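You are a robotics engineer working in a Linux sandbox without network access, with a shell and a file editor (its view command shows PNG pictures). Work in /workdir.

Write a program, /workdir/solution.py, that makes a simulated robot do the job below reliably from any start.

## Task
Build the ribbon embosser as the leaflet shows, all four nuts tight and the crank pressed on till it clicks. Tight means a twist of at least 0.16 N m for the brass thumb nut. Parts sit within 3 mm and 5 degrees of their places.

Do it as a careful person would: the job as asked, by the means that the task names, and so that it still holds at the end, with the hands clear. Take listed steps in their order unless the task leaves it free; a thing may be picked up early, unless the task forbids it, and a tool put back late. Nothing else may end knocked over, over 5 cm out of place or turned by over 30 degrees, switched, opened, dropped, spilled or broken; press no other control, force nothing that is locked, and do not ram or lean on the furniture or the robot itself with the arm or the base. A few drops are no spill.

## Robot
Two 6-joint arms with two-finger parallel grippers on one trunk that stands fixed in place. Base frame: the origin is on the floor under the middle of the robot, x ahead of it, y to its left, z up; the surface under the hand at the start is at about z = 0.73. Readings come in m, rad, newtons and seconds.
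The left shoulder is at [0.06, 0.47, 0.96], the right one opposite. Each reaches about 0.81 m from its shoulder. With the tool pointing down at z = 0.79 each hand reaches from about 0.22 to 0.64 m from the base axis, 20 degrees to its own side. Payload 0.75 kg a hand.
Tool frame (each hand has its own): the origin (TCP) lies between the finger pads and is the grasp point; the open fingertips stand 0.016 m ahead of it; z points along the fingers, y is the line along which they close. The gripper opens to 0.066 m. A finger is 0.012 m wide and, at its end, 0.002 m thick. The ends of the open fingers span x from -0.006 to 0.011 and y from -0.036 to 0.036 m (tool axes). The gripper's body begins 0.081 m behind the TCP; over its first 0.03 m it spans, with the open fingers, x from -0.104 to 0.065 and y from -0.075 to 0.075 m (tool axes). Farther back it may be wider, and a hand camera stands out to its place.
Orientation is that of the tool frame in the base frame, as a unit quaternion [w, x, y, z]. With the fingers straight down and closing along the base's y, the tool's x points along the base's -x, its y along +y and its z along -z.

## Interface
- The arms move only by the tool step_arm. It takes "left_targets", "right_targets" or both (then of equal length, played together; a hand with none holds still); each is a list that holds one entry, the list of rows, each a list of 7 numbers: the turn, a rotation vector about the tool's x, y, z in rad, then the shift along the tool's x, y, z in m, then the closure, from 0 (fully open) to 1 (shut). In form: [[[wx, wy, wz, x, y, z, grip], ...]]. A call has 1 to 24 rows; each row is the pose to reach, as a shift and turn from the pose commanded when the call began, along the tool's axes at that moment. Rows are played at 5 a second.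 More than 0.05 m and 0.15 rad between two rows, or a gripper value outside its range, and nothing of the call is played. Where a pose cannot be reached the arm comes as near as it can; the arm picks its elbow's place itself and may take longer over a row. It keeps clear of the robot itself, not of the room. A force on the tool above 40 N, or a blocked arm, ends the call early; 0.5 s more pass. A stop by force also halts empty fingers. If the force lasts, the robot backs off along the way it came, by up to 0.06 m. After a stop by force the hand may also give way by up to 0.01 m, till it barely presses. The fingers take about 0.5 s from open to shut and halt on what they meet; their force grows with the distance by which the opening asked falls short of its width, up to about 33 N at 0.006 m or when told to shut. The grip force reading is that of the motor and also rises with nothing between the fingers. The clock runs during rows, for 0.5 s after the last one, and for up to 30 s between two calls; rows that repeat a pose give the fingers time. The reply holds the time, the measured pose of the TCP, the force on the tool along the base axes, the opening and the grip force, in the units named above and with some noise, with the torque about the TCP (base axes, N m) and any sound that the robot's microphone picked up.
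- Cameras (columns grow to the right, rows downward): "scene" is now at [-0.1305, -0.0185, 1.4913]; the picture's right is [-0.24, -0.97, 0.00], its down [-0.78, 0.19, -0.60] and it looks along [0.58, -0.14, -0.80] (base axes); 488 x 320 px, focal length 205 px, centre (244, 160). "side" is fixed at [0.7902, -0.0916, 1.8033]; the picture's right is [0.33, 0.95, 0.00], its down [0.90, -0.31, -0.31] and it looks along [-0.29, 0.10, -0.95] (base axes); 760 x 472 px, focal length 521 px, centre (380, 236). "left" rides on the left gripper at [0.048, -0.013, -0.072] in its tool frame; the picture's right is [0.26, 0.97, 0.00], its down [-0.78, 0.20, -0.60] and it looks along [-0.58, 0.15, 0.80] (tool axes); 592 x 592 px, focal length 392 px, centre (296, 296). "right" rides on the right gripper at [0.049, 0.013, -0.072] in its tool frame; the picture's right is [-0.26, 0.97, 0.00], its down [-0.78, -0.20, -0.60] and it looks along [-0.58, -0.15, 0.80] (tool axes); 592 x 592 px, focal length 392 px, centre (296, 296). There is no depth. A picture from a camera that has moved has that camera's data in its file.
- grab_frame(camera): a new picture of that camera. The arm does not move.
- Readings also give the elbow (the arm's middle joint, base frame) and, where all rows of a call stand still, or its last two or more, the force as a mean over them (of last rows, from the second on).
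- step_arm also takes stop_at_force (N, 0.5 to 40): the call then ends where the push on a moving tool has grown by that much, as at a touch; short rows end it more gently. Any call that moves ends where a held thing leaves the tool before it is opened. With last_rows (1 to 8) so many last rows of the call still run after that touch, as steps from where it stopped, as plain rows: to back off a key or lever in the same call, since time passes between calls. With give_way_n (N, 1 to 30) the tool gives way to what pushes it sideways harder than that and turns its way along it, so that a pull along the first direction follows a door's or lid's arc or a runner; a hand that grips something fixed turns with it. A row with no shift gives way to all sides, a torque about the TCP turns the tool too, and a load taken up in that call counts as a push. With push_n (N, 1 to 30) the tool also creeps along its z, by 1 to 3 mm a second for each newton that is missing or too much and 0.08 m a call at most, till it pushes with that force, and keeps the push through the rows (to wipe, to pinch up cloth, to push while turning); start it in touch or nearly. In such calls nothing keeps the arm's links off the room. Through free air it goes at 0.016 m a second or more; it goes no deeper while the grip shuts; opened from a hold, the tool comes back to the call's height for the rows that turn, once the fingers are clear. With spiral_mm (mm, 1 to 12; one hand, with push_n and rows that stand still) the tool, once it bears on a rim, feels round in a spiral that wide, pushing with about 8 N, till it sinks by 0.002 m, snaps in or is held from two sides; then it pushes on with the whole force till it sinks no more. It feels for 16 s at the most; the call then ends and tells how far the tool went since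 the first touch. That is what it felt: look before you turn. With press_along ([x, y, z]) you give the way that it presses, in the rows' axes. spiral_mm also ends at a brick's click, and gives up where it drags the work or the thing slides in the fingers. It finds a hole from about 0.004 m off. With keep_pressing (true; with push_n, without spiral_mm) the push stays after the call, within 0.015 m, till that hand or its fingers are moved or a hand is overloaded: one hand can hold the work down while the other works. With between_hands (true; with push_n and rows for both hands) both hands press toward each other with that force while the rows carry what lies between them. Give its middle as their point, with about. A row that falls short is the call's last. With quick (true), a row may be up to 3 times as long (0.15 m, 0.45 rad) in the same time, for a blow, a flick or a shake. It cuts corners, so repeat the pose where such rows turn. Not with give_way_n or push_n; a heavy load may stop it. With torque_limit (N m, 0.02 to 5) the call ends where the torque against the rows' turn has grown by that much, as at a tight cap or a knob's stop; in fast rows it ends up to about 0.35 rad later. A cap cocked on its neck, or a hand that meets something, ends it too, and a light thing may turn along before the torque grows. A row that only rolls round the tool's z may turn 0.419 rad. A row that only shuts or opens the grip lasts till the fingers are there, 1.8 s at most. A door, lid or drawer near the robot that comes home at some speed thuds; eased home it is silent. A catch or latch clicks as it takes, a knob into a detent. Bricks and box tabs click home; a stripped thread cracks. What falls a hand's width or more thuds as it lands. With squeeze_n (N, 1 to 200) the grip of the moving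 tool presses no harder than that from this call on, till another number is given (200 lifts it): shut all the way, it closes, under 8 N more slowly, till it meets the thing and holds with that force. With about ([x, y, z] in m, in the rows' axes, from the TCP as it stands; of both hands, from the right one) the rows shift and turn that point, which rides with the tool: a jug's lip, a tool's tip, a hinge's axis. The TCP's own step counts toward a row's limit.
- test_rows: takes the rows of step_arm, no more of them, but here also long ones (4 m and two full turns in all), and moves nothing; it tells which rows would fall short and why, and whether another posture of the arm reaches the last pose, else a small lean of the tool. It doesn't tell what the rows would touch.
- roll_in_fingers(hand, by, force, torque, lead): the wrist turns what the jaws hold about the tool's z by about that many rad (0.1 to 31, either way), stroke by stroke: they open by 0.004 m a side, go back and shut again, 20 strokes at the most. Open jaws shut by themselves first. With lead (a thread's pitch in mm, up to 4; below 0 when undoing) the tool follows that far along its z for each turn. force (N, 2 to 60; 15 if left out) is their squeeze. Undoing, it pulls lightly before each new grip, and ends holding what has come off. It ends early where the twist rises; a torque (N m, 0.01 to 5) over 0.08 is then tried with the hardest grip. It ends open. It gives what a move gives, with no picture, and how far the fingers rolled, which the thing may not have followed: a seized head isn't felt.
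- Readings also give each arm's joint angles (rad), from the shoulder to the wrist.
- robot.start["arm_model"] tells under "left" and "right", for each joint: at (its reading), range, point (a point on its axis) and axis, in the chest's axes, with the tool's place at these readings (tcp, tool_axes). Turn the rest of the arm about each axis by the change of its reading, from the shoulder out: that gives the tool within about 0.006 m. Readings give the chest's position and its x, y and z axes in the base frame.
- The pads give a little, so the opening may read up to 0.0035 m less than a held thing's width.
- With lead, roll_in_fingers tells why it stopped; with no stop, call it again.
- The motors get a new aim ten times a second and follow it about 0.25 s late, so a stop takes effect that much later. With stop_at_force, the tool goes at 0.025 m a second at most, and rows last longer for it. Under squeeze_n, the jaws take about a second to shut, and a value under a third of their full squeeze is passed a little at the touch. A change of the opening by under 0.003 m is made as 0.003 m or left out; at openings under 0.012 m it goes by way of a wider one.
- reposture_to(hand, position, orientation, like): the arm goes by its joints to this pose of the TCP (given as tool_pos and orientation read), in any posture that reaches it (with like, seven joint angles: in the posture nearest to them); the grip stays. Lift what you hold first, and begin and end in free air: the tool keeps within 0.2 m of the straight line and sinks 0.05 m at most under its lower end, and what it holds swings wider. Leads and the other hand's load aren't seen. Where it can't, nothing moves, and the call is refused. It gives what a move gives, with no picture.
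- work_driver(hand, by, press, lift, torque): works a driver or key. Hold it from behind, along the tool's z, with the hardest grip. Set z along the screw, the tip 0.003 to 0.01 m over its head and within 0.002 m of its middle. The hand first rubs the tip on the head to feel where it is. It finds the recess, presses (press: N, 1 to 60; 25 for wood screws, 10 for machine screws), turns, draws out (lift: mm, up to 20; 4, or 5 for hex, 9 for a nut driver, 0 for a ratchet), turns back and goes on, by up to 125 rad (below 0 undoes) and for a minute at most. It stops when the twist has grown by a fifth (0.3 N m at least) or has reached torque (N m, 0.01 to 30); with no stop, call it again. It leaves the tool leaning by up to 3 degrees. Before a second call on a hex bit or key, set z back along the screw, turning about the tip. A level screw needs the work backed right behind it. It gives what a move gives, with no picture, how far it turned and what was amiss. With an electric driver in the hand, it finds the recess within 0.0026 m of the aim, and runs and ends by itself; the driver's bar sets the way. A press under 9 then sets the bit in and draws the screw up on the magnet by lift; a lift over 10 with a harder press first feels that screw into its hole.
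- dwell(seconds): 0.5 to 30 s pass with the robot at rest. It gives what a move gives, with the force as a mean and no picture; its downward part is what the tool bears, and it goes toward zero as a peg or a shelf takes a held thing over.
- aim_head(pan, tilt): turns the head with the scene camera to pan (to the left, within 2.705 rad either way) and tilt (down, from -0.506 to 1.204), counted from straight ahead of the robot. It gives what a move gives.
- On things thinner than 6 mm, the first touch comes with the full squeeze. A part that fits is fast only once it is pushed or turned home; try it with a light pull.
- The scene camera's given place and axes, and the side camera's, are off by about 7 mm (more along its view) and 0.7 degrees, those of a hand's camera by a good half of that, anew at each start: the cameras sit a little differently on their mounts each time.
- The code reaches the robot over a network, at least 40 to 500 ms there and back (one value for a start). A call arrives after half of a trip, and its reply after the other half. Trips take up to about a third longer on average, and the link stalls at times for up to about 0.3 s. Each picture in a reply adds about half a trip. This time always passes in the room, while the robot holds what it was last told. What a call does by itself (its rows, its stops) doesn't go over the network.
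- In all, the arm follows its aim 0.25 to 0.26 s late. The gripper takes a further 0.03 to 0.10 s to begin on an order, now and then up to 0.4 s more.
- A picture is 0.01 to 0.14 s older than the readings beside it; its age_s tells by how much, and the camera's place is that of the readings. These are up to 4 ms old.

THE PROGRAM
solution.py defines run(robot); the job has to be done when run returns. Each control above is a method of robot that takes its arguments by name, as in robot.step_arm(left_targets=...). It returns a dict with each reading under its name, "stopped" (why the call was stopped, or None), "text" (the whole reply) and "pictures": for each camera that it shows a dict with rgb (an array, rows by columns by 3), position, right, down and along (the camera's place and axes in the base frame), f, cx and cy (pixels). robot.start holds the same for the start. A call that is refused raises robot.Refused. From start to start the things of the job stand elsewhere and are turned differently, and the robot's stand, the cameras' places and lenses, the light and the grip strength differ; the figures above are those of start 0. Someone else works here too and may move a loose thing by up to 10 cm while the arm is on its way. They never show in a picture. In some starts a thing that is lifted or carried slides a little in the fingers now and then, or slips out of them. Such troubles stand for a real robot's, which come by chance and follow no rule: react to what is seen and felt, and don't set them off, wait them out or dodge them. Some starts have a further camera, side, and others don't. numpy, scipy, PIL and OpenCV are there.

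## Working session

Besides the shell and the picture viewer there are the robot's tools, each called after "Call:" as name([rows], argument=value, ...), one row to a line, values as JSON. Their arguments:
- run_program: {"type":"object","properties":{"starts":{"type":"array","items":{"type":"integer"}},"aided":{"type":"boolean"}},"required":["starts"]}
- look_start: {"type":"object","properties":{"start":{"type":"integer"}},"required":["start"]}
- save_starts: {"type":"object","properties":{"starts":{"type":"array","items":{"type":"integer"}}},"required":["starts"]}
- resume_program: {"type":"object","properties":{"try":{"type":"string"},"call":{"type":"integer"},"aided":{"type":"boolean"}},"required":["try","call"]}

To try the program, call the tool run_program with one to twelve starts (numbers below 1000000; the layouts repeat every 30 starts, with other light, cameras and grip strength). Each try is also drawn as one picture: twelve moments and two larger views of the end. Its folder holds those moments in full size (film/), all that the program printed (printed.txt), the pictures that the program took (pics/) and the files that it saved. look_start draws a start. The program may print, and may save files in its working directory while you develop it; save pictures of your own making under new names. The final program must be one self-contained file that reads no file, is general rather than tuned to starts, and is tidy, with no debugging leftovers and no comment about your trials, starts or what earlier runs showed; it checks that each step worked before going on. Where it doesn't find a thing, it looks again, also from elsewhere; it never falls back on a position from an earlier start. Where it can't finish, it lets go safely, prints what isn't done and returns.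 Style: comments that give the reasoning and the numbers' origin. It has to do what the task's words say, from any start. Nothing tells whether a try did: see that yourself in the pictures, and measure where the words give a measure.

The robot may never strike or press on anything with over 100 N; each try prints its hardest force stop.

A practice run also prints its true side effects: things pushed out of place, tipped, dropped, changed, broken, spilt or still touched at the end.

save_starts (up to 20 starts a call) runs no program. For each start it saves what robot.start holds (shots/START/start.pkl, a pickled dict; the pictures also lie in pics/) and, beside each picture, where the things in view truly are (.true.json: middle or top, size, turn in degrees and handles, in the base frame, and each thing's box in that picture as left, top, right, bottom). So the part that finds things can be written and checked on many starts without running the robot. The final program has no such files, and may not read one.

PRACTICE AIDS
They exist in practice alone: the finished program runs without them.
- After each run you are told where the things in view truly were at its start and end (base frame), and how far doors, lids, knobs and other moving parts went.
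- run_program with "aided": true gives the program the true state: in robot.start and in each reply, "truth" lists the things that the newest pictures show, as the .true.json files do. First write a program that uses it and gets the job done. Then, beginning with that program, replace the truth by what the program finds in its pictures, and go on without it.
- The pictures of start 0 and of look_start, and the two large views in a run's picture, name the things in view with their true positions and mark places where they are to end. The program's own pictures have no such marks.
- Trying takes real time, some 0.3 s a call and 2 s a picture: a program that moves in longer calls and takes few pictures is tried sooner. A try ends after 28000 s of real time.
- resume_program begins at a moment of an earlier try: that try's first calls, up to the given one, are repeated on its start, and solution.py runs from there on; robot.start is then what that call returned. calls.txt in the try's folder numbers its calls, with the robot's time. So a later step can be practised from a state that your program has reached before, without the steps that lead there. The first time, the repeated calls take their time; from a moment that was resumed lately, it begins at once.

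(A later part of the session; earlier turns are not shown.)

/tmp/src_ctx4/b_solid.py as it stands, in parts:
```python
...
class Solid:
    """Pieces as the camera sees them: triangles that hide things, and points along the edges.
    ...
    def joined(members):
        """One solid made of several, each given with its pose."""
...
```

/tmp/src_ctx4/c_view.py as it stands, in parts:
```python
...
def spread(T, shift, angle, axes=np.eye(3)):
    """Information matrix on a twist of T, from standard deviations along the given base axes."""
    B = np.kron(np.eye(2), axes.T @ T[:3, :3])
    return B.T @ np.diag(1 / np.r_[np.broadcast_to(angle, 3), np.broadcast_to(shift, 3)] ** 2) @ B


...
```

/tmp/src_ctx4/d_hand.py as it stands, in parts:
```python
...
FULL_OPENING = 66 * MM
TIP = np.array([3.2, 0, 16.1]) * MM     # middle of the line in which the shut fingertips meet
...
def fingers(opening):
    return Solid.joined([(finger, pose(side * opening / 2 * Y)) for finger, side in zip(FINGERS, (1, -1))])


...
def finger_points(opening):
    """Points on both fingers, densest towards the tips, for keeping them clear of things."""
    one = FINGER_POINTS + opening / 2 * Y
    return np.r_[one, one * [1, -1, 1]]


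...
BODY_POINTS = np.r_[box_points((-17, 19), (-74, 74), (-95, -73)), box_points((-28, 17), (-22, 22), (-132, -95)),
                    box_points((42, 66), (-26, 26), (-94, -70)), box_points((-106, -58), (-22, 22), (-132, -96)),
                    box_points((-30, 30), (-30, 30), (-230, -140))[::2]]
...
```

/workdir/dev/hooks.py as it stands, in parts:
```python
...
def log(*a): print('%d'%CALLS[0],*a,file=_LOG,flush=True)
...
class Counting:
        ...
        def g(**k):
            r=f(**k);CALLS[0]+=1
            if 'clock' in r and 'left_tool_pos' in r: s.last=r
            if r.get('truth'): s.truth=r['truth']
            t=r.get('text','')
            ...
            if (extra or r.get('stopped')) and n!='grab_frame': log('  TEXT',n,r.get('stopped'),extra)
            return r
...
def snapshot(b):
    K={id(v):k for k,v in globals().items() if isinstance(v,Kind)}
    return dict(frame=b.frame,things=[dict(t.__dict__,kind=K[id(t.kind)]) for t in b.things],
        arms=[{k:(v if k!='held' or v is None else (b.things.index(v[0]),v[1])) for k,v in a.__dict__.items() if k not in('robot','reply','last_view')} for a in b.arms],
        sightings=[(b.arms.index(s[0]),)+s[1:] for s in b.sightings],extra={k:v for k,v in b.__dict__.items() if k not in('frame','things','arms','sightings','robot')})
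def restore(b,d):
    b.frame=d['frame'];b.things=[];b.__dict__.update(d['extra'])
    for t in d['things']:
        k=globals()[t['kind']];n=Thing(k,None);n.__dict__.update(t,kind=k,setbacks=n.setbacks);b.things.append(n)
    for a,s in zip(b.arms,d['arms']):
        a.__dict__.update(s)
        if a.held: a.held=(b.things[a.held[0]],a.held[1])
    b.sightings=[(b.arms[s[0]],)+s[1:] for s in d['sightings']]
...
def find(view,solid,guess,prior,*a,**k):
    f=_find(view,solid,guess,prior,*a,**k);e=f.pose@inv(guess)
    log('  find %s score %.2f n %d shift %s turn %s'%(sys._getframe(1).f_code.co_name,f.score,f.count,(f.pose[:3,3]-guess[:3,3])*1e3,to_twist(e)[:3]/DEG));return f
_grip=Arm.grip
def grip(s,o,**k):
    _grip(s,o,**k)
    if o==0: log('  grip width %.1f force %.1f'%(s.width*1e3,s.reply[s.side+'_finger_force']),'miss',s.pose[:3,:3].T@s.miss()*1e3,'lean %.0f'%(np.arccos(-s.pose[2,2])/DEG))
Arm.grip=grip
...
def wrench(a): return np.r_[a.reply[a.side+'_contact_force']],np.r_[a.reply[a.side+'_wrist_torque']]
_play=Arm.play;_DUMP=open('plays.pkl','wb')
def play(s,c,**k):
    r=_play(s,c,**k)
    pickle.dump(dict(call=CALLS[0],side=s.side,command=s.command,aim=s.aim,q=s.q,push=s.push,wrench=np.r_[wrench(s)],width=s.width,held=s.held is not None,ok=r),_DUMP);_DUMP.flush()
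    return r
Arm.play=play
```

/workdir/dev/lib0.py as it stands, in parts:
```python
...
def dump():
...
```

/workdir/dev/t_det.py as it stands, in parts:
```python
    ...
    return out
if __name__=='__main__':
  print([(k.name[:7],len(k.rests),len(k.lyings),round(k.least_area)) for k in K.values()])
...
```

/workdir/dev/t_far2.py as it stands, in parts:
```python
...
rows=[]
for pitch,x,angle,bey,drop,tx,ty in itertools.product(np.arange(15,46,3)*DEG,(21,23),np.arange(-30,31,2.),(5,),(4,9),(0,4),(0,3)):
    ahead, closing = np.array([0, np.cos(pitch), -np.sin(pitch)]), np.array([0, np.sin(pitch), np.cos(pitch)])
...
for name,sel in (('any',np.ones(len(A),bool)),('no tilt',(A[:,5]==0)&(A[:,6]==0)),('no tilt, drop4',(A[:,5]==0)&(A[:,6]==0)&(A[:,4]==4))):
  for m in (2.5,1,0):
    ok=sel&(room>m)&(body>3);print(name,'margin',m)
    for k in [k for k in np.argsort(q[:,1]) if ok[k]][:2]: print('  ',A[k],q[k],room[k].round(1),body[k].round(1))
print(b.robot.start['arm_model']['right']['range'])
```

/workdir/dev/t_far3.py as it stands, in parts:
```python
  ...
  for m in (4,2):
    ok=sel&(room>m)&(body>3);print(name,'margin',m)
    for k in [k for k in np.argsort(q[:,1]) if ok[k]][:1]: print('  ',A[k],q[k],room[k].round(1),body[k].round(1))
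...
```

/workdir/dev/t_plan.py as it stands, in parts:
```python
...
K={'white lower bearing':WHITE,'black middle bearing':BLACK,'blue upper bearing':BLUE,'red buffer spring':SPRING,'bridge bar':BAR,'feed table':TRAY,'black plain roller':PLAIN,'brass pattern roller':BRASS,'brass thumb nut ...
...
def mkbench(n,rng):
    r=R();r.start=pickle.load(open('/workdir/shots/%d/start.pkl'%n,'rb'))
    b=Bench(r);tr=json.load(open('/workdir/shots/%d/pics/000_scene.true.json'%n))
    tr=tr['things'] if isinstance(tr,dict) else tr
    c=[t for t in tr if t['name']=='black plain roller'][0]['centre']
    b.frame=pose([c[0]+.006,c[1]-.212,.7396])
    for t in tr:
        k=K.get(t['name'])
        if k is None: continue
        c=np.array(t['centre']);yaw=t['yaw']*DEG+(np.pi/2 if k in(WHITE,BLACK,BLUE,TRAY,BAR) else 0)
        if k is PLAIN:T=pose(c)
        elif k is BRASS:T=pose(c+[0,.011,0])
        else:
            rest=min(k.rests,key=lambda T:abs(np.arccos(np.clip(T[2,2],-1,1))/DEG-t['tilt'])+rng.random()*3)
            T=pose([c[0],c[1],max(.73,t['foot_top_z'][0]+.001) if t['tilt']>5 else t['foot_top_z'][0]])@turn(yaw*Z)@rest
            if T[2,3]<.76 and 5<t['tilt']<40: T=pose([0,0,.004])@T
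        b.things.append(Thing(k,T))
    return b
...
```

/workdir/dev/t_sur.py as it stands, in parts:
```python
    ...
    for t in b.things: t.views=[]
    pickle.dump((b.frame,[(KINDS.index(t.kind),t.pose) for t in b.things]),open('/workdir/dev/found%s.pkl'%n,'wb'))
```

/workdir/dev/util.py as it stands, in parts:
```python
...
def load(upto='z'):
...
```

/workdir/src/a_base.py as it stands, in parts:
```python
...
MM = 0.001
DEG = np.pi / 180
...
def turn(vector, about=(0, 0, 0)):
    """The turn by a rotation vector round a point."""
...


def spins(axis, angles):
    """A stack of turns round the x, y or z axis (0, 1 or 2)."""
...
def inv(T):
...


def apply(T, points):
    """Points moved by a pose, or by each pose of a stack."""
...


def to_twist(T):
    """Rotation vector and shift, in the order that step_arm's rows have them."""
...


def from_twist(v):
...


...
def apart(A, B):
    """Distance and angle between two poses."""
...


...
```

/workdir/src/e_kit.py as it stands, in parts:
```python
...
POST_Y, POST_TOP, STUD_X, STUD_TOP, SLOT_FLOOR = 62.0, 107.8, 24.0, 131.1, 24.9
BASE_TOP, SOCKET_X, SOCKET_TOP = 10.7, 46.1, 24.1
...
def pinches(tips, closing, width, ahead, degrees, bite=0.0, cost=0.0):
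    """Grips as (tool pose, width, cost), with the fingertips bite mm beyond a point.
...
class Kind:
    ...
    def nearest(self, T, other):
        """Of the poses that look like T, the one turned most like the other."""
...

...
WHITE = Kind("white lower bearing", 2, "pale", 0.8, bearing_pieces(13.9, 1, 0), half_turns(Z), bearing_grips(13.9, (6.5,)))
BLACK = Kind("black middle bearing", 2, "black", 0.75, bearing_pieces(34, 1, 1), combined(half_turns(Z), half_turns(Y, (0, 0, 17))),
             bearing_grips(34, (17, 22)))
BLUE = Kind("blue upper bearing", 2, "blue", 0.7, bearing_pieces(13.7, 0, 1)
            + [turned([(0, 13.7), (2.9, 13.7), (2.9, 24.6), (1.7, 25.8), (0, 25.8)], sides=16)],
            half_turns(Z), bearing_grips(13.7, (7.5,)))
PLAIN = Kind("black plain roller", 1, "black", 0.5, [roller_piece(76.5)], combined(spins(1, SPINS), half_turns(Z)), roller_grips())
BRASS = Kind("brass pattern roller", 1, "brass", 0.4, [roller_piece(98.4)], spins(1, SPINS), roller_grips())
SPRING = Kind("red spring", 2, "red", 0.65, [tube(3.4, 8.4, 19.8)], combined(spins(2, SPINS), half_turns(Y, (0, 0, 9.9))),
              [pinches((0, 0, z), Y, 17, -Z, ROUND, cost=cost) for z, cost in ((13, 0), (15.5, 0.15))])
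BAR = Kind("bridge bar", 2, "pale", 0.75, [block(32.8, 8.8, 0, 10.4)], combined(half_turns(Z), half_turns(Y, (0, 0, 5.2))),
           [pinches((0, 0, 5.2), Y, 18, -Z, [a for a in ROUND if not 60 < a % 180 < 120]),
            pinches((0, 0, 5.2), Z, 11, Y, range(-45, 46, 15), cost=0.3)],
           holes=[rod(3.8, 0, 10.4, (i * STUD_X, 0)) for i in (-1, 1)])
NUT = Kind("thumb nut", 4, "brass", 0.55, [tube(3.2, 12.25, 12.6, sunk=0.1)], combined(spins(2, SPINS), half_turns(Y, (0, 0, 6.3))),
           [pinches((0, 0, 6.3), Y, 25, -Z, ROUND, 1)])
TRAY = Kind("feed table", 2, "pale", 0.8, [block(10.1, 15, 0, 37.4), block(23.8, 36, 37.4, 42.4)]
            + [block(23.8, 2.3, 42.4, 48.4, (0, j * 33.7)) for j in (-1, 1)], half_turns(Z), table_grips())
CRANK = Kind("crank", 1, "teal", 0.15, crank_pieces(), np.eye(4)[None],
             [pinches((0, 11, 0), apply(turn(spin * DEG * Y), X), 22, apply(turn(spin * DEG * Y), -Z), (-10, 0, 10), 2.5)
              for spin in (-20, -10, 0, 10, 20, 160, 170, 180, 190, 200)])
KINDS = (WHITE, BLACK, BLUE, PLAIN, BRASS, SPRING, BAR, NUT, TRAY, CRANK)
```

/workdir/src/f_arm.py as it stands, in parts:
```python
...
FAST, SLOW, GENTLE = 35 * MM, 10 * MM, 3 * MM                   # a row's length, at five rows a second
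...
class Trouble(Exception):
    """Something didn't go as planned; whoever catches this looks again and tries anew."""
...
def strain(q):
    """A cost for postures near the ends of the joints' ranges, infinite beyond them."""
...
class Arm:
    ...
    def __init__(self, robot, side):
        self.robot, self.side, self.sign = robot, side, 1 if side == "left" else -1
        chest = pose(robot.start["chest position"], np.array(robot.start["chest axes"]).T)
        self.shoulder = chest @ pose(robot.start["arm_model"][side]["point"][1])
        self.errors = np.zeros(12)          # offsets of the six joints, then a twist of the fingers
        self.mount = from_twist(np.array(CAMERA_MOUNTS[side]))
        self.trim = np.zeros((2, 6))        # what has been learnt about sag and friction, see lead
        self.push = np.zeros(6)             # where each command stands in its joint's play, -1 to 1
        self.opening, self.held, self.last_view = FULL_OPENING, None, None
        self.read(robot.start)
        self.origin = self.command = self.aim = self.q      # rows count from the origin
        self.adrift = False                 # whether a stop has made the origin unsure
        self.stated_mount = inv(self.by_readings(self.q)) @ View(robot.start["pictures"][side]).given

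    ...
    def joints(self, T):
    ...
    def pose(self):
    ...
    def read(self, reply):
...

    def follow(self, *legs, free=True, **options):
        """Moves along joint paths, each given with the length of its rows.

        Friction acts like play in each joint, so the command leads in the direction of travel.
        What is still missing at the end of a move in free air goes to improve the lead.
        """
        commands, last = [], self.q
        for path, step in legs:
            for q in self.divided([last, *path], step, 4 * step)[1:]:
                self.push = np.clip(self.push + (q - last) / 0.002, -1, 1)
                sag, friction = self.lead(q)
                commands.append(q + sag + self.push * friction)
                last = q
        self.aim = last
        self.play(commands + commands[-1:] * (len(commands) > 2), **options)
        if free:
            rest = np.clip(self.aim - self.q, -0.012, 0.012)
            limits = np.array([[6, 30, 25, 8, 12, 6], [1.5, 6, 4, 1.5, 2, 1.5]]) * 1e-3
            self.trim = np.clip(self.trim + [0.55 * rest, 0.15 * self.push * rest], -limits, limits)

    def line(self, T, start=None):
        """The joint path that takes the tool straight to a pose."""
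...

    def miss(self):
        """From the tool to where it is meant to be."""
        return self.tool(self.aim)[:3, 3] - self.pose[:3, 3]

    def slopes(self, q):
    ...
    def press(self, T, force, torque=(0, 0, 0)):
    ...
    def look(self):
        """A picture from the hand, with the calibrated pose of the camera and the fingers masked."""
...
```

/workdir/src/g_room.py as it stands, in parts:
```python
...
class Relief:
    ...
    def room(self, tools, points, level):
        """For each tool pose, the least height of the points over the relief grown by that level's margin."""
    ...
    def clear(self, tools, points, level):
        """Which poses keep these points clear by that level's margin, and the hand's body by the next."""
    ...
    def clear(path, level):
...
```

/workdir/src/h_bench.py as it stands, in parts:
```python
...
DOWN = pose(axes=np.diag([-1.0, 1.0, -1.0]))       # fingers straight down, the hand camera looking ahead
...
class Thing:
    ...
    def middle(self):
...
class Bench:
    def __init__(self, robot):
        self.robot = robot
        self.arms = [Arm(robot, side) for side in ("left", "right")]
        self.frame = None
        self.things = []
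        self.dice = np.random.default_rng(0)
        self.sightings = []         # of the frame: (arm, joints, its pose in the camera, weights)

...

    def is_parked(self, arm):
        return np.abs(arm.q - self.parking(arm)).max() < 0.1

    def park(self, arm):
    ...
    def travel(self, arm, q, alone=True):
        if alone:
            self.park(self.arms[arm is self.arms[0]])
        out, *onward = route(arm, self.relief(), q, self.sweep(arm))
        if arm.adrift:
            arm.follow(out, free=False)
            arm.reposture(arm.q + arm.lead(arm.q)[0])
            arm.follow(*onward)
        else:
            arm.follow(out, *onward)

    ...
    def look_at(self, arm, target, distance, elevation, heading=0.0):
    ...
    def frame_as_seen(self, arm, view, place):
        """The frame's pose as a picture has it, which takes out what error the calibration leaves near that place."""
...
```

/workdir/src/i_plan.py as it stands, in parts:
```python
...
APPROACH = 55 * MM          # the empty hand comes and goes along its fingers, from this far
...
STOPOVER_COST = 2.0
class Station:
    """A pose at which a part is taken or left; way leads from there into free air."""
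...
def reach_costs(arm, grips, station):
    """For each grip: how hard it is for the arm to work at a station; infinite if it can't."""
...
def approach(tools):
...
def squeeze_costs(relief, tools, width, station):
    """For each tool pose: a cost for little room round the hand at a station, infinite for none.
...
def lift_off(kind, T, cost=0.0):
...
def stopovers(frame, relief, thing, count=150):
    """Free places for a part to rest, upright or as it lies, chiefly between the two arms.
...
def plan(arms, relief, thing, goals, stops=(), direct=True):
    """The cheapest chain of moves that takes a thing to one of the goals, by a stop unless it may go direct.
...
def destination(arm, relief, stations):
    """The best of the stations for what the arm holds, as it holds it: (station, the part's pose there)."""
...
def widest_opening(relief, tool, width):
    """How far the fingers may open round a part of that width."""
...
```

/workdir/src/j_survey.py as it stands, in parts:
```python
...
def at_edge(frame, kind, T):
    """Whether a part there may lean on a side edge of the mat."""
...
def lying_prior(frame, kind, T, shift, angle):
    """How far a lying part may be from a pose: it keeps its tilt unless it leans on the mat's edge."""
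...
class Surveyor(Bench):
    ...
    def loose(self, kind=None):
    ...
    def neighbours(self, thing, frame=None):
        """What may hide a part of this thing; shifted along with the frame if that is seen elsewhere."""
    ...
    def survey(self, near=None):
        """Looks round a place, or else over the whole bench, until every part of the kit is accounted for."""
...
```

```bash
cd /workdir; cat > src/k_handling.py <<'E'


# ---------------------------------------------------------------- taking and leaving parts

class Handler(Surveyor):
    def refit(self, view, thing, shift, angle):
        """Corrects the pose of a lying thing from a close picture."""
        prior = lying_prior(self.frame, thing.kind, thing.pose, shift, angle)
        fit = find(view, thing.kind.solid, thing.pose, prior, self.neighbours(thing))
        if fit.score < 0.27:
            raise Trouble("the %s is no longer where it was" % thing.kind.name)
        thing.pose = fit.pose

    def check_hold(self, arm, view):
        """Corrects the held part's pose in the hand.

        It may have slid, or swung round the closing line; a swing is hard to see from some sides,
        so it is believed only if it fits clearly better.
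        """
        thing, in_hand = arm.held
        solid, tips = Solid.joined([(thing.kind.solid, pose(-TIP) @ in_hand)]), arm.pose @ pose(TIP)
        fits = [find(view, solid, tips, spread(np.eye(4), np.array(shift) * MM, np.array(angle) * DEG))
                for shift, angle in (((1.5, 0.4, 1.5), 0.4), ((3, 0.6, 3), (2, 8, 1.5)))]
        fit = fits[fits[1].score > 1.15 * fits[0].score]
        if fit.score < 0.27 or arm.width < EMPTY:
            raise Trouble("the %s isn't seen in the fingers" % thing.kind.name)
        thing.pose = fit.pose @ pose(-TIP) @ in_hand
        arm.held = thing, inv(arm.pose) @ thing.pose

    def take(self, arm, thing, number, symmetry):
        kind = thing.kind
        grip, width = kind.grips[number, symmetry], kind.widths[number]
        thing.setbacks[number] += 0.3
        self.park(self.other(arm))
        arm.opening = widest_opening(self.relief([thing]), thing.pose @ grip, width)
        self.travel(arm, arm.joints(thing.pose @ grip @ pose(-APPROACH * Z)))
        for back, shift, angle in ((25 * MM, 4 * MM, 6 * DEG), (10 * MM, 1.5 * MM, 2 * DEG)):
            self.refit(arm.look(), thing, shift, angle)
            arm.follow((arm.line(thing.pose @ grip @ pose(-back * Z)), SLOW))
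        arm.reach(thing.pose @ grip)
        # Shutting centres the part between the fingers and turns it parallel to them.
        off = to_twist(inv(arm.pose) @ thing.pose @ grip) * [1, 1, 0, 1, 0, 1]
        arm.held, arm.taken_at = (thing, from_twist(off) @ inv(grip)), arm.pose
        arm.grip(0)
        if not max(width - 5 * MM, EMPTY) < arm.width < width + 2.5 * MM:
            raise Trouble("the fingers didn't shut on the %s as they should" % kind.name)
        arm.follow((arm.line(pose(lift_off(kind, thing.pose).way) @ arm.pose), GENTLE * 1.5), free=False)
        self.check_hold(arm, arm.look())

    def bring(self, arm, T, step=GENTLE * 1.5, free=True):
        """Moves the held part straight to a pose. Returns what is still missing to there."""
        arm.follow((arm.line(T @ inv(arm.held[1])), step), free=free)
        return T[:3, 3] - (arm.pose @ arm.held[1])[:3, 3]

    def let_go(self, arm):
        thing, in_hand = arm.held
        thing.pose = arm.pose @ in_hand
        arm.grip(widest_opening(self.relief(), arm.pose, arm.width + 1 * MM))
        arm.held = None
        arm.draw_back()

    def set_down(self, arm, T):
        thing = arm.held[0]
        self.check_hold(arm, arm.look())
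        self.bring(arm, pose(5 * MM * Z) @ T)
        self.bring(arm, pose(-2 * MM * Z) @ T, GENTLE, free=False)
        self.let_go(arm)
        thing.pose, thing.setbacks = T, 0 * thing.setbacks

    def put_back(self, arm):
        """Returns what the hand holds to where it was taken, a place that is sure to suit the grip."""
        thing = arm.held[0]
        if apart(arm.pose, arm.taken_at)[0] > 30 * MM:
            self.travel(arm, arm.joints(pose(lift_off(thing.kind, thing.pose).way) @ arm.taken_at))
        arm.follow((arm.line(arm.taken_at), GENTLE), free=False)
        self.let_go(arm)

    def choose(self, kind, goals):
        """The loose part of a kind that is easiest to bring to one of the goals, and the first move for it."""
        plans = []
        for detours in (False, True):
            for thing in self.loose(kind):
                # One that leans on the mat's edge sits askew in the fingers, so it is laid flat first.
                relief, direct = self.relief([thing]), not at_edge(self.frame, kind, thing.pose)
                stops = stopovers(self.frame, relief, thing) if detours else ()
                cost, move = plan(self.arms, relief, thing, goals, stops, direct)
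                if move is not None:
                    plans.append((cost, thing, *move))
            if plans and min(p[0] for p in plans) < STOPOVER_COST + 0.5:
                break
        if not plans:
            raise Trouble("no %s is to be had" % kind.name)
        return min(plans, key=lambda p: p[0])[1:]

    def fetch(self, kind, goals):
        """Brings a part before one of the goals: (the arm that holds it, that goal, its pose there)."""
        for _ in range(5):
            thing, arm, number, symmetry, station = self.choose(kind, goals)
            self.busy_with = thing
            self.take(arm, thing, number, symmetry)
            station, T = destination(arm, self.relief(), goals if station in goals else [station])
            if station is None:
                raise Trouble("the %s sits too far askew in the fingers" % kind.name)
            self.travel(arm, arm.joints(pose(station.way) @ T @ inv(arm.held[1])))
            if station in goals:
                return arm, station, T
            self.set_down(arm, T)
        raise Trouble("the %s gets no nearer to its seat" % kind.name)

    def recover(self):
        """After a mishap: empties the hands, and finds the part again."""
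        thing = self.busy_with
        place = None if thing is None else thing.middle
        for arm in self.arms:
            if arm.held and arm.width < EMPTY:
                place, arm.held = arm.pose[:3, 3], None
                self.things.remove(thing)
            elif arm.held:
                self.put_back(arm)
                place = thing.middle
            self.park(arm)
        if thing is not None:
            thing.votes, self.busy_with = 0, None
        self.survey(place)
E
cat > src/l_seats.py <<'E'


# ---------------------------------------------------------------- seating parts

HOVER = 14 * MM         # a part is lined up this far short of its seat's mouth
POKES = np.array([(0, 0), (0, 0), (1, 0), (-1, 0), (0, 0), (0, 1), (0, -1), (1, 1), (-1, -1), (1, -1), (-1, 1),
                  (2, 0), (-2, 0), (0, 2), (0, -2), (0, 0)]) * 1.2 * MM


class Seat:
    """Where a part belongs in the frame.

    It comes in along -axis and meets the mouth depth mm before it is home. Where the fingers can't
    follow it so far, it is let go one of the drops short of home, or turned: see releases, which
    are (drop in mm, turn, cost).
    """

    def __init__(self, kind, name, place, depth, drops=(0,), releases=(), axis=Z, axes=None):
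        self.kind, self.name, self.pose = kind, name, pose(np.array(place) * MM, axes)
        self.depth, self.axis = depth * MM, axis
        self.releases = [*((drop, np.eye(4), drop / 25) for drop in drops), *releases]

    def stations(self, frame):
        axis = frame[:3, :3] @ self.axis
        return [Station(pose(drop * MM * axis) @ frame @ self.pose @ twist, (self.depth + HOVER - drop * MM) * axis, cost, drop * MM)
                for drop, twist, cost in self.releases]


def table_tilts(outward):
    """The far socket is at the end of the arms' reach. A foot that enters 7 mm has play enough to
    lean by these angles, which gives the fingers room beside the posts, and rights itself as it drops."""
    return [(6, turn(np.array([x, outward * y, 0]) * DEG, 3.5 * MM * Z), 0.3 + (abs(x) + y) / 20)
            for x, y in ((0, 4), (-5, 4), (5, 4), (-5, 7), (5, 7), (-9, 7), (9, 7))]


SIDES = (("left", POST_Y), ("right", -POST_Y))
SEATS = [*(Seat(WHITE, side + " white bearing", (0, y, SLOT_FLOOR), 83, (0, 10, 20)) for side, y in SIDES),
         Seat(PLAIN, "black roller", (0, 0, 38.5), 74, (0, 3)),
         *(Seat(BLACK, side + " black bearing", (0, y, 38.8), 69, (0, 8, 16)) for side, y in SIDES),
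         Seat(BRASS, "brass roller", (0, 0, 72.4), 40, (0, 3)),
         *(Seat(BLUE, side + " blue bearing", (0, y, 72.8), 35, (0, 5, 10, 16)) for side, y in SIDES),
         *(Seat(SPRING, side + " spring", (0, y, 87), 21) for side, y in SIDES),
         *(Seat(BAR, side + " bridge bar", (0, y, POST_TOP), 23.3, (0, 6)) for side, y in SIDES),
         *(Seat(NUT, "%s %s nut" % (end, side), (x, y, 118.2), 12.9, (5,)) for side, y in SIDES
           for end, x in (("far", STUD_X), ("near", -STUD_X))),
         *(Seat(TRAY, end + " feed table", (i * SOCKET_X, 0, BASE_TOP), 13.4, (0, 4), table_tilts(i))
           for end, i in (("far", 1), ("near", -1))),
         Seat(CRANK, "crank", (0, -98.4, 72.4), 18.3, (), [(0, turn(-a * DEG * Y), a / 200) for a in range(0, 181, 10)],
              -Y, turn(90 * DEG * Y)[:3, :3])]


class Fitter(Handler):
    """In these methods home is the part's pose in the frame, and heights count from there along the seat's axis."""

    def line_up(self, arm, seat, home, height):
        """Brings the held part to that height, and returns the frame as seen from there."""
        view = arm.look()
        self.check_hold(arm, view)
        frame = self.frame_as_seen(arm, view, seat.pose[:3, 3] + seat.depth * seat.axis)
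        self.bring(arm, frame @ pose(height * seat.axis) @ home)
        return frame

    def enter(self, arm, seat, home, end):
        """Gets the held part into the mouth of its seat. Returns the frame as seen from there.

        A part that lands on the rim stops the soft arm short, and is tried again a little aside.
        """
        across = np.array([X, np.cross(seat.axis, X)])
        deep = max(seat.depth - 9 * MM, end - 1 * MM)
        for attempt, aside in enumerate(POKES):
            if attempt % 4 == 0:
                self.line_up(arm, seat, home, seat.depth + 8 * MM)
                frame = self.line_up(arm, seat, home, seat.depth + 4 * MM)
            axis, start = frame[:3, :3] @ seat.axis, frame @ pose(aside @ across)
            self.bring(arm, start @ pose((seat.depth + 2 * MM) * seat.axis) @ home, GENTLE, free=False)
            miss = self.bring(arm, start @ pose(deep * seat.axis) @ home, GENTLE, free=False)
            if deep - miss @ axis < seat.depth - 3.5 * MM:
                return frame
            self.bring(arm, start @ pose((seat.depth + (HOVER if attempt % 4 == 3 else 7 * MM)) * seat.axis) @ home, free=False)
        raise Trouble("the %s doesn't go in" % seat.name)

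    def insert(self, arm, seat, home, drop):
        """Slides the held part into its seat, till it is drop short of home."""
        end = drop if drop else -2 * MM
        frame = self.enter(arm, seat, home, end)
        for height in [*np.arange(seat.depth - 28 * MM, end + 5 * MM, -20 * MM), end]:
            self.bring(arm, frame @ pose(height * seat.axis) @ home, GENTLE, free=False)

    def push_home(self, arm, seat, home):
        """Pushes the held part onto a tight peg, harder step by step, till it is home."""
        self.line_up(arm, seat, home, seat.depth + 6 * MM)
        frame = self.line_up(arm, seat, home, seat.depth)
        axis, goal = frame[:3, :3] @ seat.axis, frame @ home @ inv(arm.held[1])
        self.bring(arm, frame @ pose(9 * MM * seat.axis) @ home, GENTLE, free=False)
        for force in (4, 8, 11, 14, 17, 20, 23, 26):
            height = (arm.pose[:3, 3] - goal[:3, 3]) @ axis
            if height < -0.7 * MM:
                break
            arm.press(pose(height * axis) @ goal, -force * axis)
        arm.press(arm.pose, 0 * axis)

    def sight_in_seat(self, arm, view, thing, seat, home, highest):
        """The fit of a part somewhere on its way into a seat; its pose is given in the frame."""
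        frame = self.frame_as_seen(arm, view, seat.pose[:3, 3])
        others = self.neighbours(thing, frame)
        fit = max((find(view, thing.kind.solid, T, spread(T, 1.5 * MM, 2 * DEG), others)
                   for T in (frame @ pose(height * seat.axis) @ home for height in np.arange(0, highest + 1 * MM, 4 * MM))),
                  key=lambda fit: (fit.score - 0.2) * np.sqrt(fit.count))
        fit.pose = inv(frame) @ fit.pose
        return fit

    def confirm(self, arm, thing, seat, home, drop):
        """Makes sure by sight that a part that was let go is home."""
        thing.pose = self.frame @ home
        for heading in (None, 0, 0.7, -0.7):
            view = arm.look() if heading is None else self.look_at(arm, thing.middle, 0.15, 45 * DEG, heading)
            fit = self.sight_in_seat(arm, view, thing, seat, home, drop + 8 * MM)
            off = apply(fit.pose, thing.kind.middle) - apply(home, thing.kind.middle)
            if fit.score > 0.35 and fit.count > 60 and abs(off @ seat.axis) < 2 * MM and np.linalg.norm(off) < 3 * MM:
                thing.seat = home
                return
        raise Trouble("the %s isn't seen in its seat" % seat.name)
E
cat > src/m_nuts.py <<'E'


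# ---------------------------------------------------------------- the nuts
# Few studs can be reached with the hand upright, so the whole hand swings round the stud, stroke
# by stroke, leaning as much as it must.

PITCH = 1 * MM
TIGHT = 0.22            # N m: well over the 0.16 asked for, and just under what makes the fingers slip
STROKE_OPENING = 36 * MM
STROKE_GRIPS = [grip for grip, _, _ in pinches((0, 0, 8.5), Y, 25, -Z, range(0, 61, 10), 2.5)]


def best_stroke(arms, relief, place):
    """The arm, and its tool poses every 5 degrees, for the best clockwise stroke round a nut at that place."""
    options, points = [], finger_points(STROKE_OPENING)
    for arm, grip in itertools.product(arms, STROKE_GRIPS):
        tools = place @ spins(2, -np.arange(0, 500, 5) * DEG) @ grip
        q = arm.joints(tools)
        pace = np.abs(np.diff(q, axis=0, prepend=q[:1])).max(1) / (5 * DEG)         # of the fastest joint
        costs = np.maximum(strain(q), strain(arm.joints(pose(7 * MM * Z) @ tools))) + 0.1 * pace
        costs[(pace > 3) | ~relief.clear(tools, points, 0)] = np.inf
        ends = strain(arm.joints(tools @ pose(-APPROACH * Z))) < np.inf
        for steps in (28, 24, 20, 16, 12, 8):           # 140 degrees fill the rows of one call
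            total = np.lib.stride_tricks.sliding_window_view(costs, steps + 1).mean(1) + np.where(ends[:-steps] & ends[steps:], 0, np.inf)
            k = total.argmin()
            options.append((total[k] + 20 / steps + 0.8 * (1 + grip[2, 2]), arm, tools[k:k + steps + 1]))
    cost, arm, tools = min(options, key=lambda option: option[0])
    if not np.isfinite(cost):
        raise Trouble("neither hand can turn that nut")
    return arm, tools


class NutRunner(Fitter):
    def gauge(self, arm, thing, seat, height):
        """Sees how high a nut that is on its stud, at about that height, stands over the bar."""
        view = arm.look()
        frame = self.frame_as_seen(arm, view, seat.pose[:3, 3])
        guess = frame @ pose(height * Z) @ seat.pose
        fit = find(view, NUT.solid, guess, spread(guess, np.array([0.5, 0.5, 2]) * MM, 0.5 * DEG), self.neighbours(thing, frame))
        if fit.score < 0.25:
            raise Trouble("the %s isn't seen on its stud" % seat.name)
        return (inv(frame @ seat.pose) @ fit.pose)[2, 3], fit.pose[:3, 3] - (self.frame @ seat.pose)[:3, 3]

    def screw_down(self, thing, seat):
        """Turns a nut down from the start of the thread till it has twice stopped the hand on the bar."""
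        thing.seat, height, stops = seat.pose, 6.5 * MM, 0
        arm, tools = best_stroke(self.arms, self.relief([thing]), self.frame @ seat.pose)
        descent = PITCH * (len(tools) - 1) * 5 / 360
        for _ in range(12):
            if apart(arm.pose, tools[0])[0] > 20 * MM or arm.adrift:
                self.park(self.other(arm))
                arm.opening = STROKE_OPENING
                self.travel(arm, arm.joints(pose(height * Z) @ tools[0] @ pose(-APPROACH * Z)))
                arm.follow((arm.line(pose(height * Z) @ tools[0] @ pose(-15 * MM * Z)), SLOW))
            height, shift = self.gauge(arm, thing, seat, height)
            if stops >= 2 and height < 1.5 * MM:
                return
            stops *= height < 1.5 * MM
            arm.reach(pose(shift) @ tools[0])
            try:
                for _ in range(6):
                    arm.opening = 0
                    arm.follow((arm.joints(pose(shift - 1.5 * MM * Z) @ tools), 3 * SLOW), free=False, wait=1,
                               torque_limit=TIGHT if height < 2.5 * MM else 2 * TIGHT)
                    sunk = min(descent, max(height, 0))
                    height, shift, stops = height - sunk, shift - sunk * Z, 0
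                    arm.opening = STROKE_OPENING
                    arm.follow((arm.joints(pose(shift) @ tools[::-1]), 3 * SLOW), wait=1)
            except Stopped:
                stops += 1
                arm.grip(STROKE_OPENING)
                arm.draw_back()
        raise Trouble("the %s doesn't get tight" % seat.name)
E
python3 - <<'E'
def sub(f,a,b,n=1):
    s=open(f).read(); assert a in s,(f,a); open(f,'w').write(s.replace(a,b,n))
f='src/f_arm.py'
sub(f,'''    def follow(self, *legs, free=True, **options):
        """Moves along joint paths, each given with the length of its rows.
''','''    def follow(self, *legs, free=True, wait=0, **options):
        """Moves along joint paths, each given with the length of its rows, after waiting so many rows for the fingers.
''')
sub(f,"        commands, last = [], self.q\n","        commands, last = [self.command] * wait, self.q\n")
sub(f,'''    def miss(self):
        """From the tool to where it is meant to be."""
        return self.tool(self.aim)[:3, 3] - self.pose[:3, 3]
''','''    def reach(self, T):
        """Goes the last short way to a pose, and makes up for what it misses."""
        self.follow((self.line(T), GENTLE * 1.5), free=False)
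        if apart(self.pose, T)[0] > 1.5 * MM:
            self.follow((self.line(T), GENTLE), free=False)

    def draw_back(self):
        """Takes the fingers away from what they were at, slowly at first."""
        near = self.pose @ pose(-15 * MM * Z)
        far = self.joints(self.pose @ pose(-APPROACH * Z))
        self.follow((self.line(near), GENTLE * 1.5), ([far] if strain(far) < np.inf else [], SLOW), free=not self.adrift)
''')
sub(f,"        self.opening, self.held, self.last_view = FULL_OPENING, None, None\n","        self.opening, self.last_view = FULL_OPENING, None\n        self.held, self.taken_at = None, None       # a thing with its pose in the hand; the tool's pose at the grasp\n")
sub('src/d_hand.py',"TIP = ","EMPTY = 0.6 * MM                        # shut fingers that read less than this hold nothing\nTIP = ")
f='src/h_bench.py'
sub(f,"            self.park(self.arms[arm is self.arms[0]])","            self.park(self.other(arm))")
sub(f,"    def is_parked(","    def other(self, arm):\n        return self.arms[arm is self.arms[0]]\n\n    def is_parked(")
sub(f,"        self.things = []\n","        self.things, self.busy_with = [], None\n")
E
cat > src/n_crank.py <<'E'


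# ---------------------------------------------------------------- the crank

class Cranker(NutRunner):
    def poking_pose(self, arm, point, direction):
        """The pose in which an arm's shut fingertips best push on a point."""
        heading, lean, roll = np.array(list(itertools.product(range(0, 360, 10), range(0, 81, 10), range(0, 360, 30)))).T * DEG
        tools = spins(2, heading) @ spins(1, -lean) @ DOWN @ spins(2, roll)
        tools[:, :3, 3] = point - tools[:, :3, :3] @ TIP
        q = arm.joints(np.array([tools, tools @ pose(-APPROACH * Z), pose(15 * MM * direction) @ tools]))
        # Pushing along the fingers, or else across their narrow side, keeps the touch near their middle.
        costs = (strain(q).max(0) + 3 * (1 - tools[:, :3, 2] @ direction) + np.abs(tools[:, :3, 0] @ direction)
                 + 0.15 * np.maximum(-tools[:, 2, 0], 0) + np.where(np.abs(q - q[0]).max((0, 2)) < 0.9, 0, np.inf))
        relief = self.relief()
        for k in np.argsort(costs)[:np.isfinite(costs).sum()]:
            path = pose(-8 * MM * direction) @ approach(tools[k])
            if relief.clear(path, finger_points(0), 0).all() and relief.room(path, BODY_POINTS, 2).min() > 0:
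                return tools[k]
        raise Trouble("the %s hand has no room to push" % arm.side)
E
cat > src/z_run.py <<'E'


# ---------------------------------------------------------------- the job

class Builder(Cranker):
    def fill(self, seat):
        arm, station, T = self.fetch(seat.kind, seat.stations(self.frame))
        thing, home = arm.held[0], pose(-station.drop * seat.axis) @ inv(self.frame) @ T
        try:
            if seat.kind is SPRING:
                self.push_home(arm, seat, home)
            else:
                self.insert(arm, seat, home, station.drop)
        except Trouble:
            if arm.width > EMPTY:
                self.bring(arm, pose(station.way) @ T, free=False)
            raise
        self.let_go(arm)
        if seat.kind is NUT:
            self.screw_down(thing, seat)
        else:
            self.confirm(arm, thing, seat, seat.kind.nearest(seat.pose, home), station.drop)
        self.busy_with = None
E
python3 - <<'E'
s=open('/workdir/dev/hooks.py').read()
s=s.replace("'miss',s.pose[:3,:3].T@s.miss()*1e3","'miss',s.pose[:3,:3].T@(s.tool(s.aim)[:3,3]-s.pose[:3,3])*1e3")
s=s.replace("things=[dict(t.__dict__,kind=K[id(t.kind)]) for t in b.things]","things=[dict(t.__dict__,kind=K[id(t.kind)],views=[],guesses=[]) for t in b.things]")
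s=s.replace("not in('frame','things','arms','sightings','robot')","not in('frame','things','arms','sightings','robot','busy_with')")
s=s.replace("        a.__dict__.update(s)\n","        a.__dict__.update(s);a.origin=s.get('origin',a.command)\n")
s=s.replace("""    r=_play(s,c,**k)
    pickle.dump(""","""    r=False
    try: _play(s,c,**k);r=True
    finally: pickle.dump(""").replace("""_DUMP);_DUMP.flush()
    return r""","""_DUMP);_DUMP.flush()
    if 'torque_limit' in k: log('   stroke',k['torque_limit'],'tip',apply(inv(_B[0].frame)@s.pose,TIP)*1e3,'w %.1f'%(s.width*1e3),*wrench(s))""")
s+='''
def wrap(cls,name,fn):
    old=getattr(cls,name)
    def new(*a,**k):
        r=old(*a,**k);fn(r,*a,**k);return r
    setattr(cls,name,new)
def held_at(b,a):
    P=inv(b.frame)@a.pose@a.held[1];return P[:3,3]*1e3
wrap(Handler,'bring',lambda r,b,a,T,step=0,free=True: free or log('   bring',held_at(b,a),'miss',r*1e3,wrench(a)[0]))
wrap(Arm,'press',lambda r,a,T,f,*t: log('   press',np.round(f,1),'tip',apply(inv(_B[0].frame)@a.pose,TIP)*1e3,'w %.1f'%(a.width*1e3),*wrench(a)))
def _chosen(r,b,kind,goals):
    t,a,n,sy,st=r;log('PLAN',kind.name,apply(inv(b.frame),t.middle)*1e3,a.side,'grip',n,'goal %d'%goals.index(st) if st in goals else apply(inv(b.frame),st.pose[:3,3])*1e3)
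wrap(Handler,'choose',_chosen)
wrap(Handler,'fetch',lambda r,b,k,g: log('FETCHED goal',g.index(r[1]),'drop',r[1].drop*1e3,'q',r[0].joints(r[2]@inv(r[0].held[1]))))
def _sis(f,b,a,v,t,seat,home,hi):
    e=f.pose@inv(home);log(' HOME? %.2f n %d'%(f.score,f.count),(apply(f.pose,t.kind.middle)-apply(home,t.kind.middle))*1e3,to_twist(e)[:3]/DEG)
wrap(Fitter,'sight_in_seat',_sis)
wrap(NutRunner,'gauge',lambda r,b,*a: log(' GAUGE %.1f'%(r[0]*1e3),r[1]*1e3,[(t['centre'],t['yaw']) for t in (b.robot.truth or []) if 'nut' in t['name'] and np.linalg.norm(t['centre']-apply(b.frame,a[2].pose[:3,3]))<0.025]))
_bs=best_stroke
def best_stroke(*a):
    r=_bs(*a);log('STROKE',r[0].side,'lean %.0f arc %d'%(np.arccos(-r[1][0][2,2])/DEG,5*len(r[1])-5),r[0].joints(r[1][[0,-1]]).ravel());return r
def _surv(r,b,near=None): log('SURVEY',len(b.things),[(t.kind.name[:7],*(apply(inv(b.frame),t.middle)*1e3).round().astype(int).tolist(),round(float(t.votes))) for t in b.loose() if near is None or np.linalg.norm((t.middle-near)[:2])<0.13])
wrap(Surveyor,'survey',_surv)
_T=Trouble.__init__
def _ti(s,m): Exception.__init__(s,m);log('TROUBLE',m)
Trouble.__init__=_ti
'''
s=s.replace("    log('  find %s score","    if sys._getframe(2).f_code.co_name!='sight_in_seat' or sys._getframe(1).f_code.co_name=='frame_as_seen': log('  find %s score")
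open('/workdir/dev/hooks.py','w').write(s)
E
cat > dev/t_all.py <<'E'
# offline planning of all seats from surveyed poses
import sys;sys.path.insert(0,'/workdir/dev')
from util import *
globals().update(load('z'))
class R: pass
def mk(n):
    r=R();r.start=pickle.load(open('/workdir/shots/%d/start.pkl'%(n%30),'rb'));b=Builder(r)
    b.frame,th=pickle.load(open('/workdir/dev/found%d.pkl'%n,'rb'));b.things=[Thing(KINDS[k],T) for k,T in th];return b
if __name__=='__main__':
  for n in map(int,sys.argv[1:]):
    b=mk(n);out=[];t0=time.time()
    for seat in SEATS:
        goals=seat.stations(b.frame);s=seat.kind.name[:3]+':'
        for hop in range(5):
            try: t,a,g,sy,st=b.choose(seat.kind,goals)
            except Trouble: s+='FAIL';t=b.loose(seat.kind)[0] if b.loose(seat.kind) else None;break
            tool=t.pose@t.kind.grips[g,sy];s+='%s%d'%(a.side[0].upper(),np.arccos(min(1,-tool[2,2]))/DEG)
            if st in goals: s+='g%d'%goals.index(st) if goals.index(st) else '';break
            a.held=t,inv(t.kind.grips[g,sy]);a.width=t.kind.widths[g];t.pose=destination(a,b.relief(),[st])[1];a.held=None;s+='>'
        if t: t.seat=seat.pose
        if seat.kind is NUT and t:
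            a,tools=best_stroke(b.arms,b.relief([t]),b.frame@seat.pose);s+='[%s%.0f/%d]'%(a.side[0],np.arccos(-tools[0][2,2])/DEG,5*len(tools)-5)
        out.append(s)
    print(n,(b.frame[:2,3]*1e3).round(),'%.0fs'%(time.time()-t0),' '.join(out),flush=True)
E
export OMP_NUM_THREADS=1; (python3 dev/t_all.py 103 249 35 66 137 0 > /tmp/o1 2>&1 & python3 dev/t_all.py 170 206 238 22 27 > /tmp/o2 2>&1; wait); cat /tmp/o1 /tmp/o2
```

```text
103 [560. -46.] 33s whi:L39 whi:R20g2 bla:L7>R12g1 bla:L26>L40 bla:L39>R19 bra:L24g1 blu:L39g2 blu:L30>R19g1 red:L39 red:L40>R19 bri:R0>L40 bri:L0>R19 thu:L40[l40/60] thu:R29[l40/100] thu:R20[r40/120] thu:R11[r20/140] fee:R58g8 fee:R54 cra:R14g10
249 [466. -44.] 17s whi:L40 whi:L27>R50 bla:L12g1 bla:L19 bla:L47>R0 bra:L12 blu:L19g1 blu:R0g1 red:L19 red:R0 bri:L29 bri:R1 thu:L20[l30/120] thu:R19[l20/140] thu:R10[r0/140] thu:R0[r0/140] fee:R58g8 fee:R54 cra:R13g6
35 [457.  -4.] 12s whi:L9g2 whi:R9g2 bla:L12 bla:L9 bla:L50>R0 bra:L7 blu:L9g1 blu:R0g1 red:L9 red:R0 bri:L0 bri:R0 thu:R29[l20/140] thu:R29[l0/140] thu:R9[r10/140] thu:R6>R0[r0/140] fee:R42 fee:R15 cra:R9g11
66 [460.  -2.] 21s whi:L49 whi:L9>R49 bla:L12 bla:L9 bla:L0>R9 bra:L7 blu:L9g1 blu:R0g1 red:L9 red:L21 bri:R0>L10 bri:R9 thu:L10[l20/140] thu:R19[l0/140] thu:R9[r10/140] thu:R32>R0[r0/140] fee:R57g1 fee:R14 cra:R15g10
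137 [554.  -4.] 47s whi:L39 whi:R49 bla:L12g1 bla:L29 bla:L49>R29 bra:L12 blu:L30g2 blu:R20g1 red:L29 red:R29 bri:R0>L30 bri:L0>R30 thu:R49[l40/100] thu:R40[l30/120] thu:R29[r40/100] thu:R15>R20[r30/120] fee:R0>L52g7 fee:R69 cra:R14g10
0 [562.  -3.] 22s whi:L40g1 whi:L0>R50 bla:L12g1 bla:L29 bla:L50>R29 bra:L24 blu:L30g2 blu:L25>R29g2 red:L29 red:R29 bri:R14>L30 bri:R30 thu:L30[l40/100] thu:R39[l30/120] thu:R29[r40/100] thu:R19[r30/120] fee:FAIL fee:R54 cra:R14g10
170 [514. -47.] 23s whi:L50 whi:R10g2 bla:L12g1 bla:R40 bla:L41>R9 bra:L21 blu:L29g2 blu:R9g1 red:L30 red:L40>R9 bri:L29 bri:R9 thu:L30[l40/100] thu:R19[l30/120] thu:R10[r20/140] thu:R20[r0/140] fee:R57 fee:R16 cra:R14g10
206 [457.  -4.] 6s whi:L9g2 whi:L40g1 bla:L12 bla:L10 bla:L1>R0 bra:L7 blu:L10g1 blu:R10g1 red:L9 red:L49 bri:R39 bri:R13>R9 thu:L9[l20/140] thu:R29[l0/140] thu:R10[r10/140] thu:R0[r0/140] fee:R57g1 fee:R15 cra:R14g10
238 [561. -98.] 26s whi:R49 whi:L0>R49 bla:L7>R12 bla:L0>R39 bla:L49>R9 bra:L30>R7 blu:R40g2 blu:R39g2 red:R39 red:R29 bri:R39 bri:R10 thu:R30[r40/80] thu:R20[r40/120] thu:R19[r30/140] thu:R46>R9[r10/140] fee:R57g1 fee:R64 cra:R13g10
22 [558.  50.] 31s whi:L20g2 whi:L24>R49 bla:L12g1 bla:L19 bla:R39 bra:L7 blu:L19g1 blu:L0>R39g2 red:L19 red:L49 bri:L20 bri:L1>R39 thu:L40[l30/120] thu:R35[l20/140] thu:R39[r40/60] thu:R29[r40/100] fee:R41>L57 fee:R30 cra:FAIL
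27 [ 557. -150.] 16s whi:L0>R49 whi:L10>R49 bla:L21>R12 bla:R19 bla:FAIL bra:L36>R7 blu:R19g2 blu:L0>R9g1 red:R19 red:R30 bri:R1>R20 bri:R9 thu:R19[r40/120] thu:R10[r30/140] thu:R9[r10/140] thu:FAIL fee:R57g2 fee:R48 cra:R13g10
```

```bash
cd /workdir; export OMP_NUM_THREADS=1; ls src; cat > /tmp/t1.py <<'E'
import sys;sys.path.insert(0,'/workdir/dev')
from t_all import *
for n in (0,22,27):
    b=mk(n);print(n,{k.name[:9]:len(b.loose(k)) for k in KINDS if len(b.loose(k))!=k.count})
    for t in b.things:
        if t.kind is TRAY or (n==27 and t.kind is BLACK): U=inv(b.frame)@t.pose;print('  ',t.kind.name,apply(U,t.kind.middle)*1e3,'up in own',U[2,:3],'x',U[:3,0])
for n in (0,137,103):
    b=mk(n)
    for s in SEATS[:16]:
        t=b.loose(s.kind)
        if t: t[0].seat=s.pose
    rel=b.relief()
    goals=SEATS[16].stations(b.frame)
    for k,st in enumerate(goals):
        out=[]
        for a in b.arms:
            c=reach_costs(a,TRAY.grips,st);ok=[]
            for g,sy in np.argwhere(np.isfinite(c)):
                e=squeeze_costs(rel,st.pose@TRAY.grips[g,[sy]],TRAY.widths[g],st)[0]
                if np.isfinite(e): ok.append((round(float(c[g,sy]+e),2),int(g),round(float(a.joints(st.pose@TRAY.grips[g,sy])[1]),3)))
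            out.append((int(np.isfinite(c).sum()),len(ok),sorted(ok)[:2]))
        print(n,k,out)
E
python3 /tmp/t1.py
```

```text
a_base.py
b_solid.py
c_view.py
d_hand.py
e_kit.py
f_arm.py
g_room.py
h_bench.py
i_plan.py
j_survey.py
k_handling.py
l_seats.py
m_nuts.py
n_crank.py
z_run.py
0 {}
   feed table [  48.84 -377.05   19.97] up in own [ 0.02 -0.    1.  ] x [1.   0.03 0.02]
   feed table [ 116.66 -370.89    9.58] up in own [ 0.93 -0.    0.36] x [0.13 0.33 0.93]
22 {'crank': 0}
   feed table [  89.98 -154.18   29.36] up in own [ 0.01 -0.01  1.  ] x [ 1.   -0.    0.01]
   feed table [ 160.1  -302.92   28.25] up in own [0.01 0.   1.  ] x [0.95 0.31 0.01]
27 {'black mid': 1, 'thumb nut': 3}
   black middle bearing [-168.28   22.85   14.95] up in own [-0.  0.  1.] x [ 0.98  0.22 -0.  ]
   feed table [  99.92 -232.92   28.26] up in own [ 0. -0.  1.] x [-0.12  0.99  0.  ]
   feed table [ 113.14 -383.84   10.51] up in own [ 0.93 -0.    0.36] x [-0.01  0.36  0.93]
0 0 [(140, 0, []), (152, 0, [])]
0 1 [(144, 0, []), (155, 0, [])]
0 2 [(137, 0, []), (142, 0, [])]
0 3 [(146, 0, []), (121, 0, [])]
0 4 [(113, 0, []), (150, 0, [])]
0 5 [(131, 0, []), (110, 0, [])]
0 6 [(105, 0, []), (140, 0, [])]
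0 7 [(143, 0, []), (97, 0, [])]
0 8 [(90, 0, []), (151, 0, [])]
137 0 [(157, 0, []), (167, 0, [])]
137 1 [(161, 0, []), (170, 0, [])]
137 2 [(143, 0, []), (158, 0, [])]
137 3 [(149, 0, []), (139, 0, [])]
137 4 [(125, 0, []), (162, 0, [])]
137 5 [(146, 0, []), (127, 0, [])]
137 6 [(113, 0, []), (155, 0, [])]
137 7 [(155, 2, [(1.97, 263, 1.201), (2.32, 141, 1.218)]), (116, 0, [])]
137 8 [(100, 0, []), (171, 0, [])]
103 0 [(99, 0, []), (201, 0, [])]
103 1 [(106, 0, []), (203, 0, [])]
103 2 [(77, 0, []), (185, 0, [])]
103 3 [(87, 0, []), (173, 0, [])]
103 4 [(68, 0, []), (205, 0, [])]
103 5 [(67, 0, []), (156, 0, [])]
103 6 [(54, 0, []), (190, 0, [])]
103 7 [(72, 0, []), (146, 0, [])]
103 8 [(59, 0, []), (209, 2, [(1.73, 227, 1.19), (2.43, 105, 1.219)])]
```

```bash
cd /workdir/dev; export OMP_NUM_THREADS=1; sed -e 's/np.arange(15,46,3)\*DEG,(21,23),np.arange(-30,31,2.),(5,),(4,9),(0,4),(0,3))/np.arange(24,58,4)*DEG,(15,22),np.arange(-46,-9,3.),(5,),(6.5,),(9,12,15,18),(3,6))/' -e "s/(('any',np.ones(len(A),bool)),.*):/[('tx%d ty%d k%d'%(a,c,k),(A[:,5]==a)\&(A[:,6]==c)\&(A[:,7]==k)) for a in (9,12,15,18) for c in (3,6) for k in (0,1)]:/" -e 's/for m in (2.5,1,0)/for m in (5,)/' -e 's/\[:2\]: print/[:1]: print/' -e 's/body>3/body>7/' -e "s/print(name,'margin',m)/print(name,end='')/" t_far2.py > t_far3.py; python3 t_far3.py
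```

```text
tx9 ty3 k0   [ 28.   22.  -16.    5.    6.5   9.    3.    0. ] [ 0.43  1.23  0.83  1.57  0.8  -0.41] 5.8 10.9
tx9 ty3 k1tx9 ty6 k0   [ 28.   22.  -19.    5.    6.5   9.    6.    0. ] [ 0.44  1.22  0.86  1.59  0.76 -0.38] 6.3 11.5
tx9 ty6 k1tx12 ty3 k0   [ 32.   22.  -16.    5.    6.5  12.    3.    0. ] [ 0.43  1.23  0.83  1.55  0.8  -0.4 ] 6.9 10.5
tx12 ty3 k1tx12 ty6 k0   [ 36.   22.  -19.    5.    6.5  12.    6.    0. ] [ 0.44  1.2   0.85  1.44  0.74 -0.28] 5.1 13.6
tx12 ty6 k1   [ 32.   22.  -16.    5.    6.5  12.    6.    1. ] [0.43 1.23 0.82 1.51 0.82 2.82] 5.0 11.2
tx15 ty3 k0   [ 40.   22.  -16.    5.    6.5  15.    3.    0. ] [ 0.44  1.2   0.83  1.41  0.77 -0.31] 5.7 17.3
tx15 ty3 k1   [ 36.   22.  -13.    5.    6.5  15.    3.    1. ] [0.42 1.24 0.8  1.48 0.85 2.8 ] 5.3 10.5
tx15 ty6 k0   [ 40.   22.  -19.    5.    6.5  15.    6.    0. ] [ 0.44  1.19  0.85  1.41  0.74 -0.27] 6.3 15.3
tx15 ty6 k1   [ 36.   22.  -16.    5.    6.5  15.    6.    1. ] [0.43 1.23 0.82 1.49 0.81 2.83] 5.9 11.0
tx18 ty3 k0   [ 40.   22.  -19.    5.    6.5  18.    3.    0. ] [ 0.44  1.18  0.92  1.59  0.73 -0.47] 5.9 9.1
tx18 ty3 k1   [ 40.   22.  -13.    5.    6.5  18.    3.    1. ] [0.42 1.24 0.8  1.45 0.85 2.81] 6.0 10.1
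tx18 ty6 k0   [ 40.   22.  -22.    5.    6.5  18.    6.    0. ] [ 0.45  1.17  0.94  1.59  0.7  -0.43] 5.7 9.7
tx18 ty6 k1   [ 40.   22.  -16.    5.    6.5  18.    6.    1. ] [0.43 1.23 0.82 1.46 0.81 2.84] 6.6 10.5
[[-3.05433, 3.05433], [-1.81514, 1.22173], [0.0, 0.0], [0.03491, 3.10669], [-3.05433, 3.05433], [-1.8326, 2.19911], [-3.05433, 3.05433]]
```

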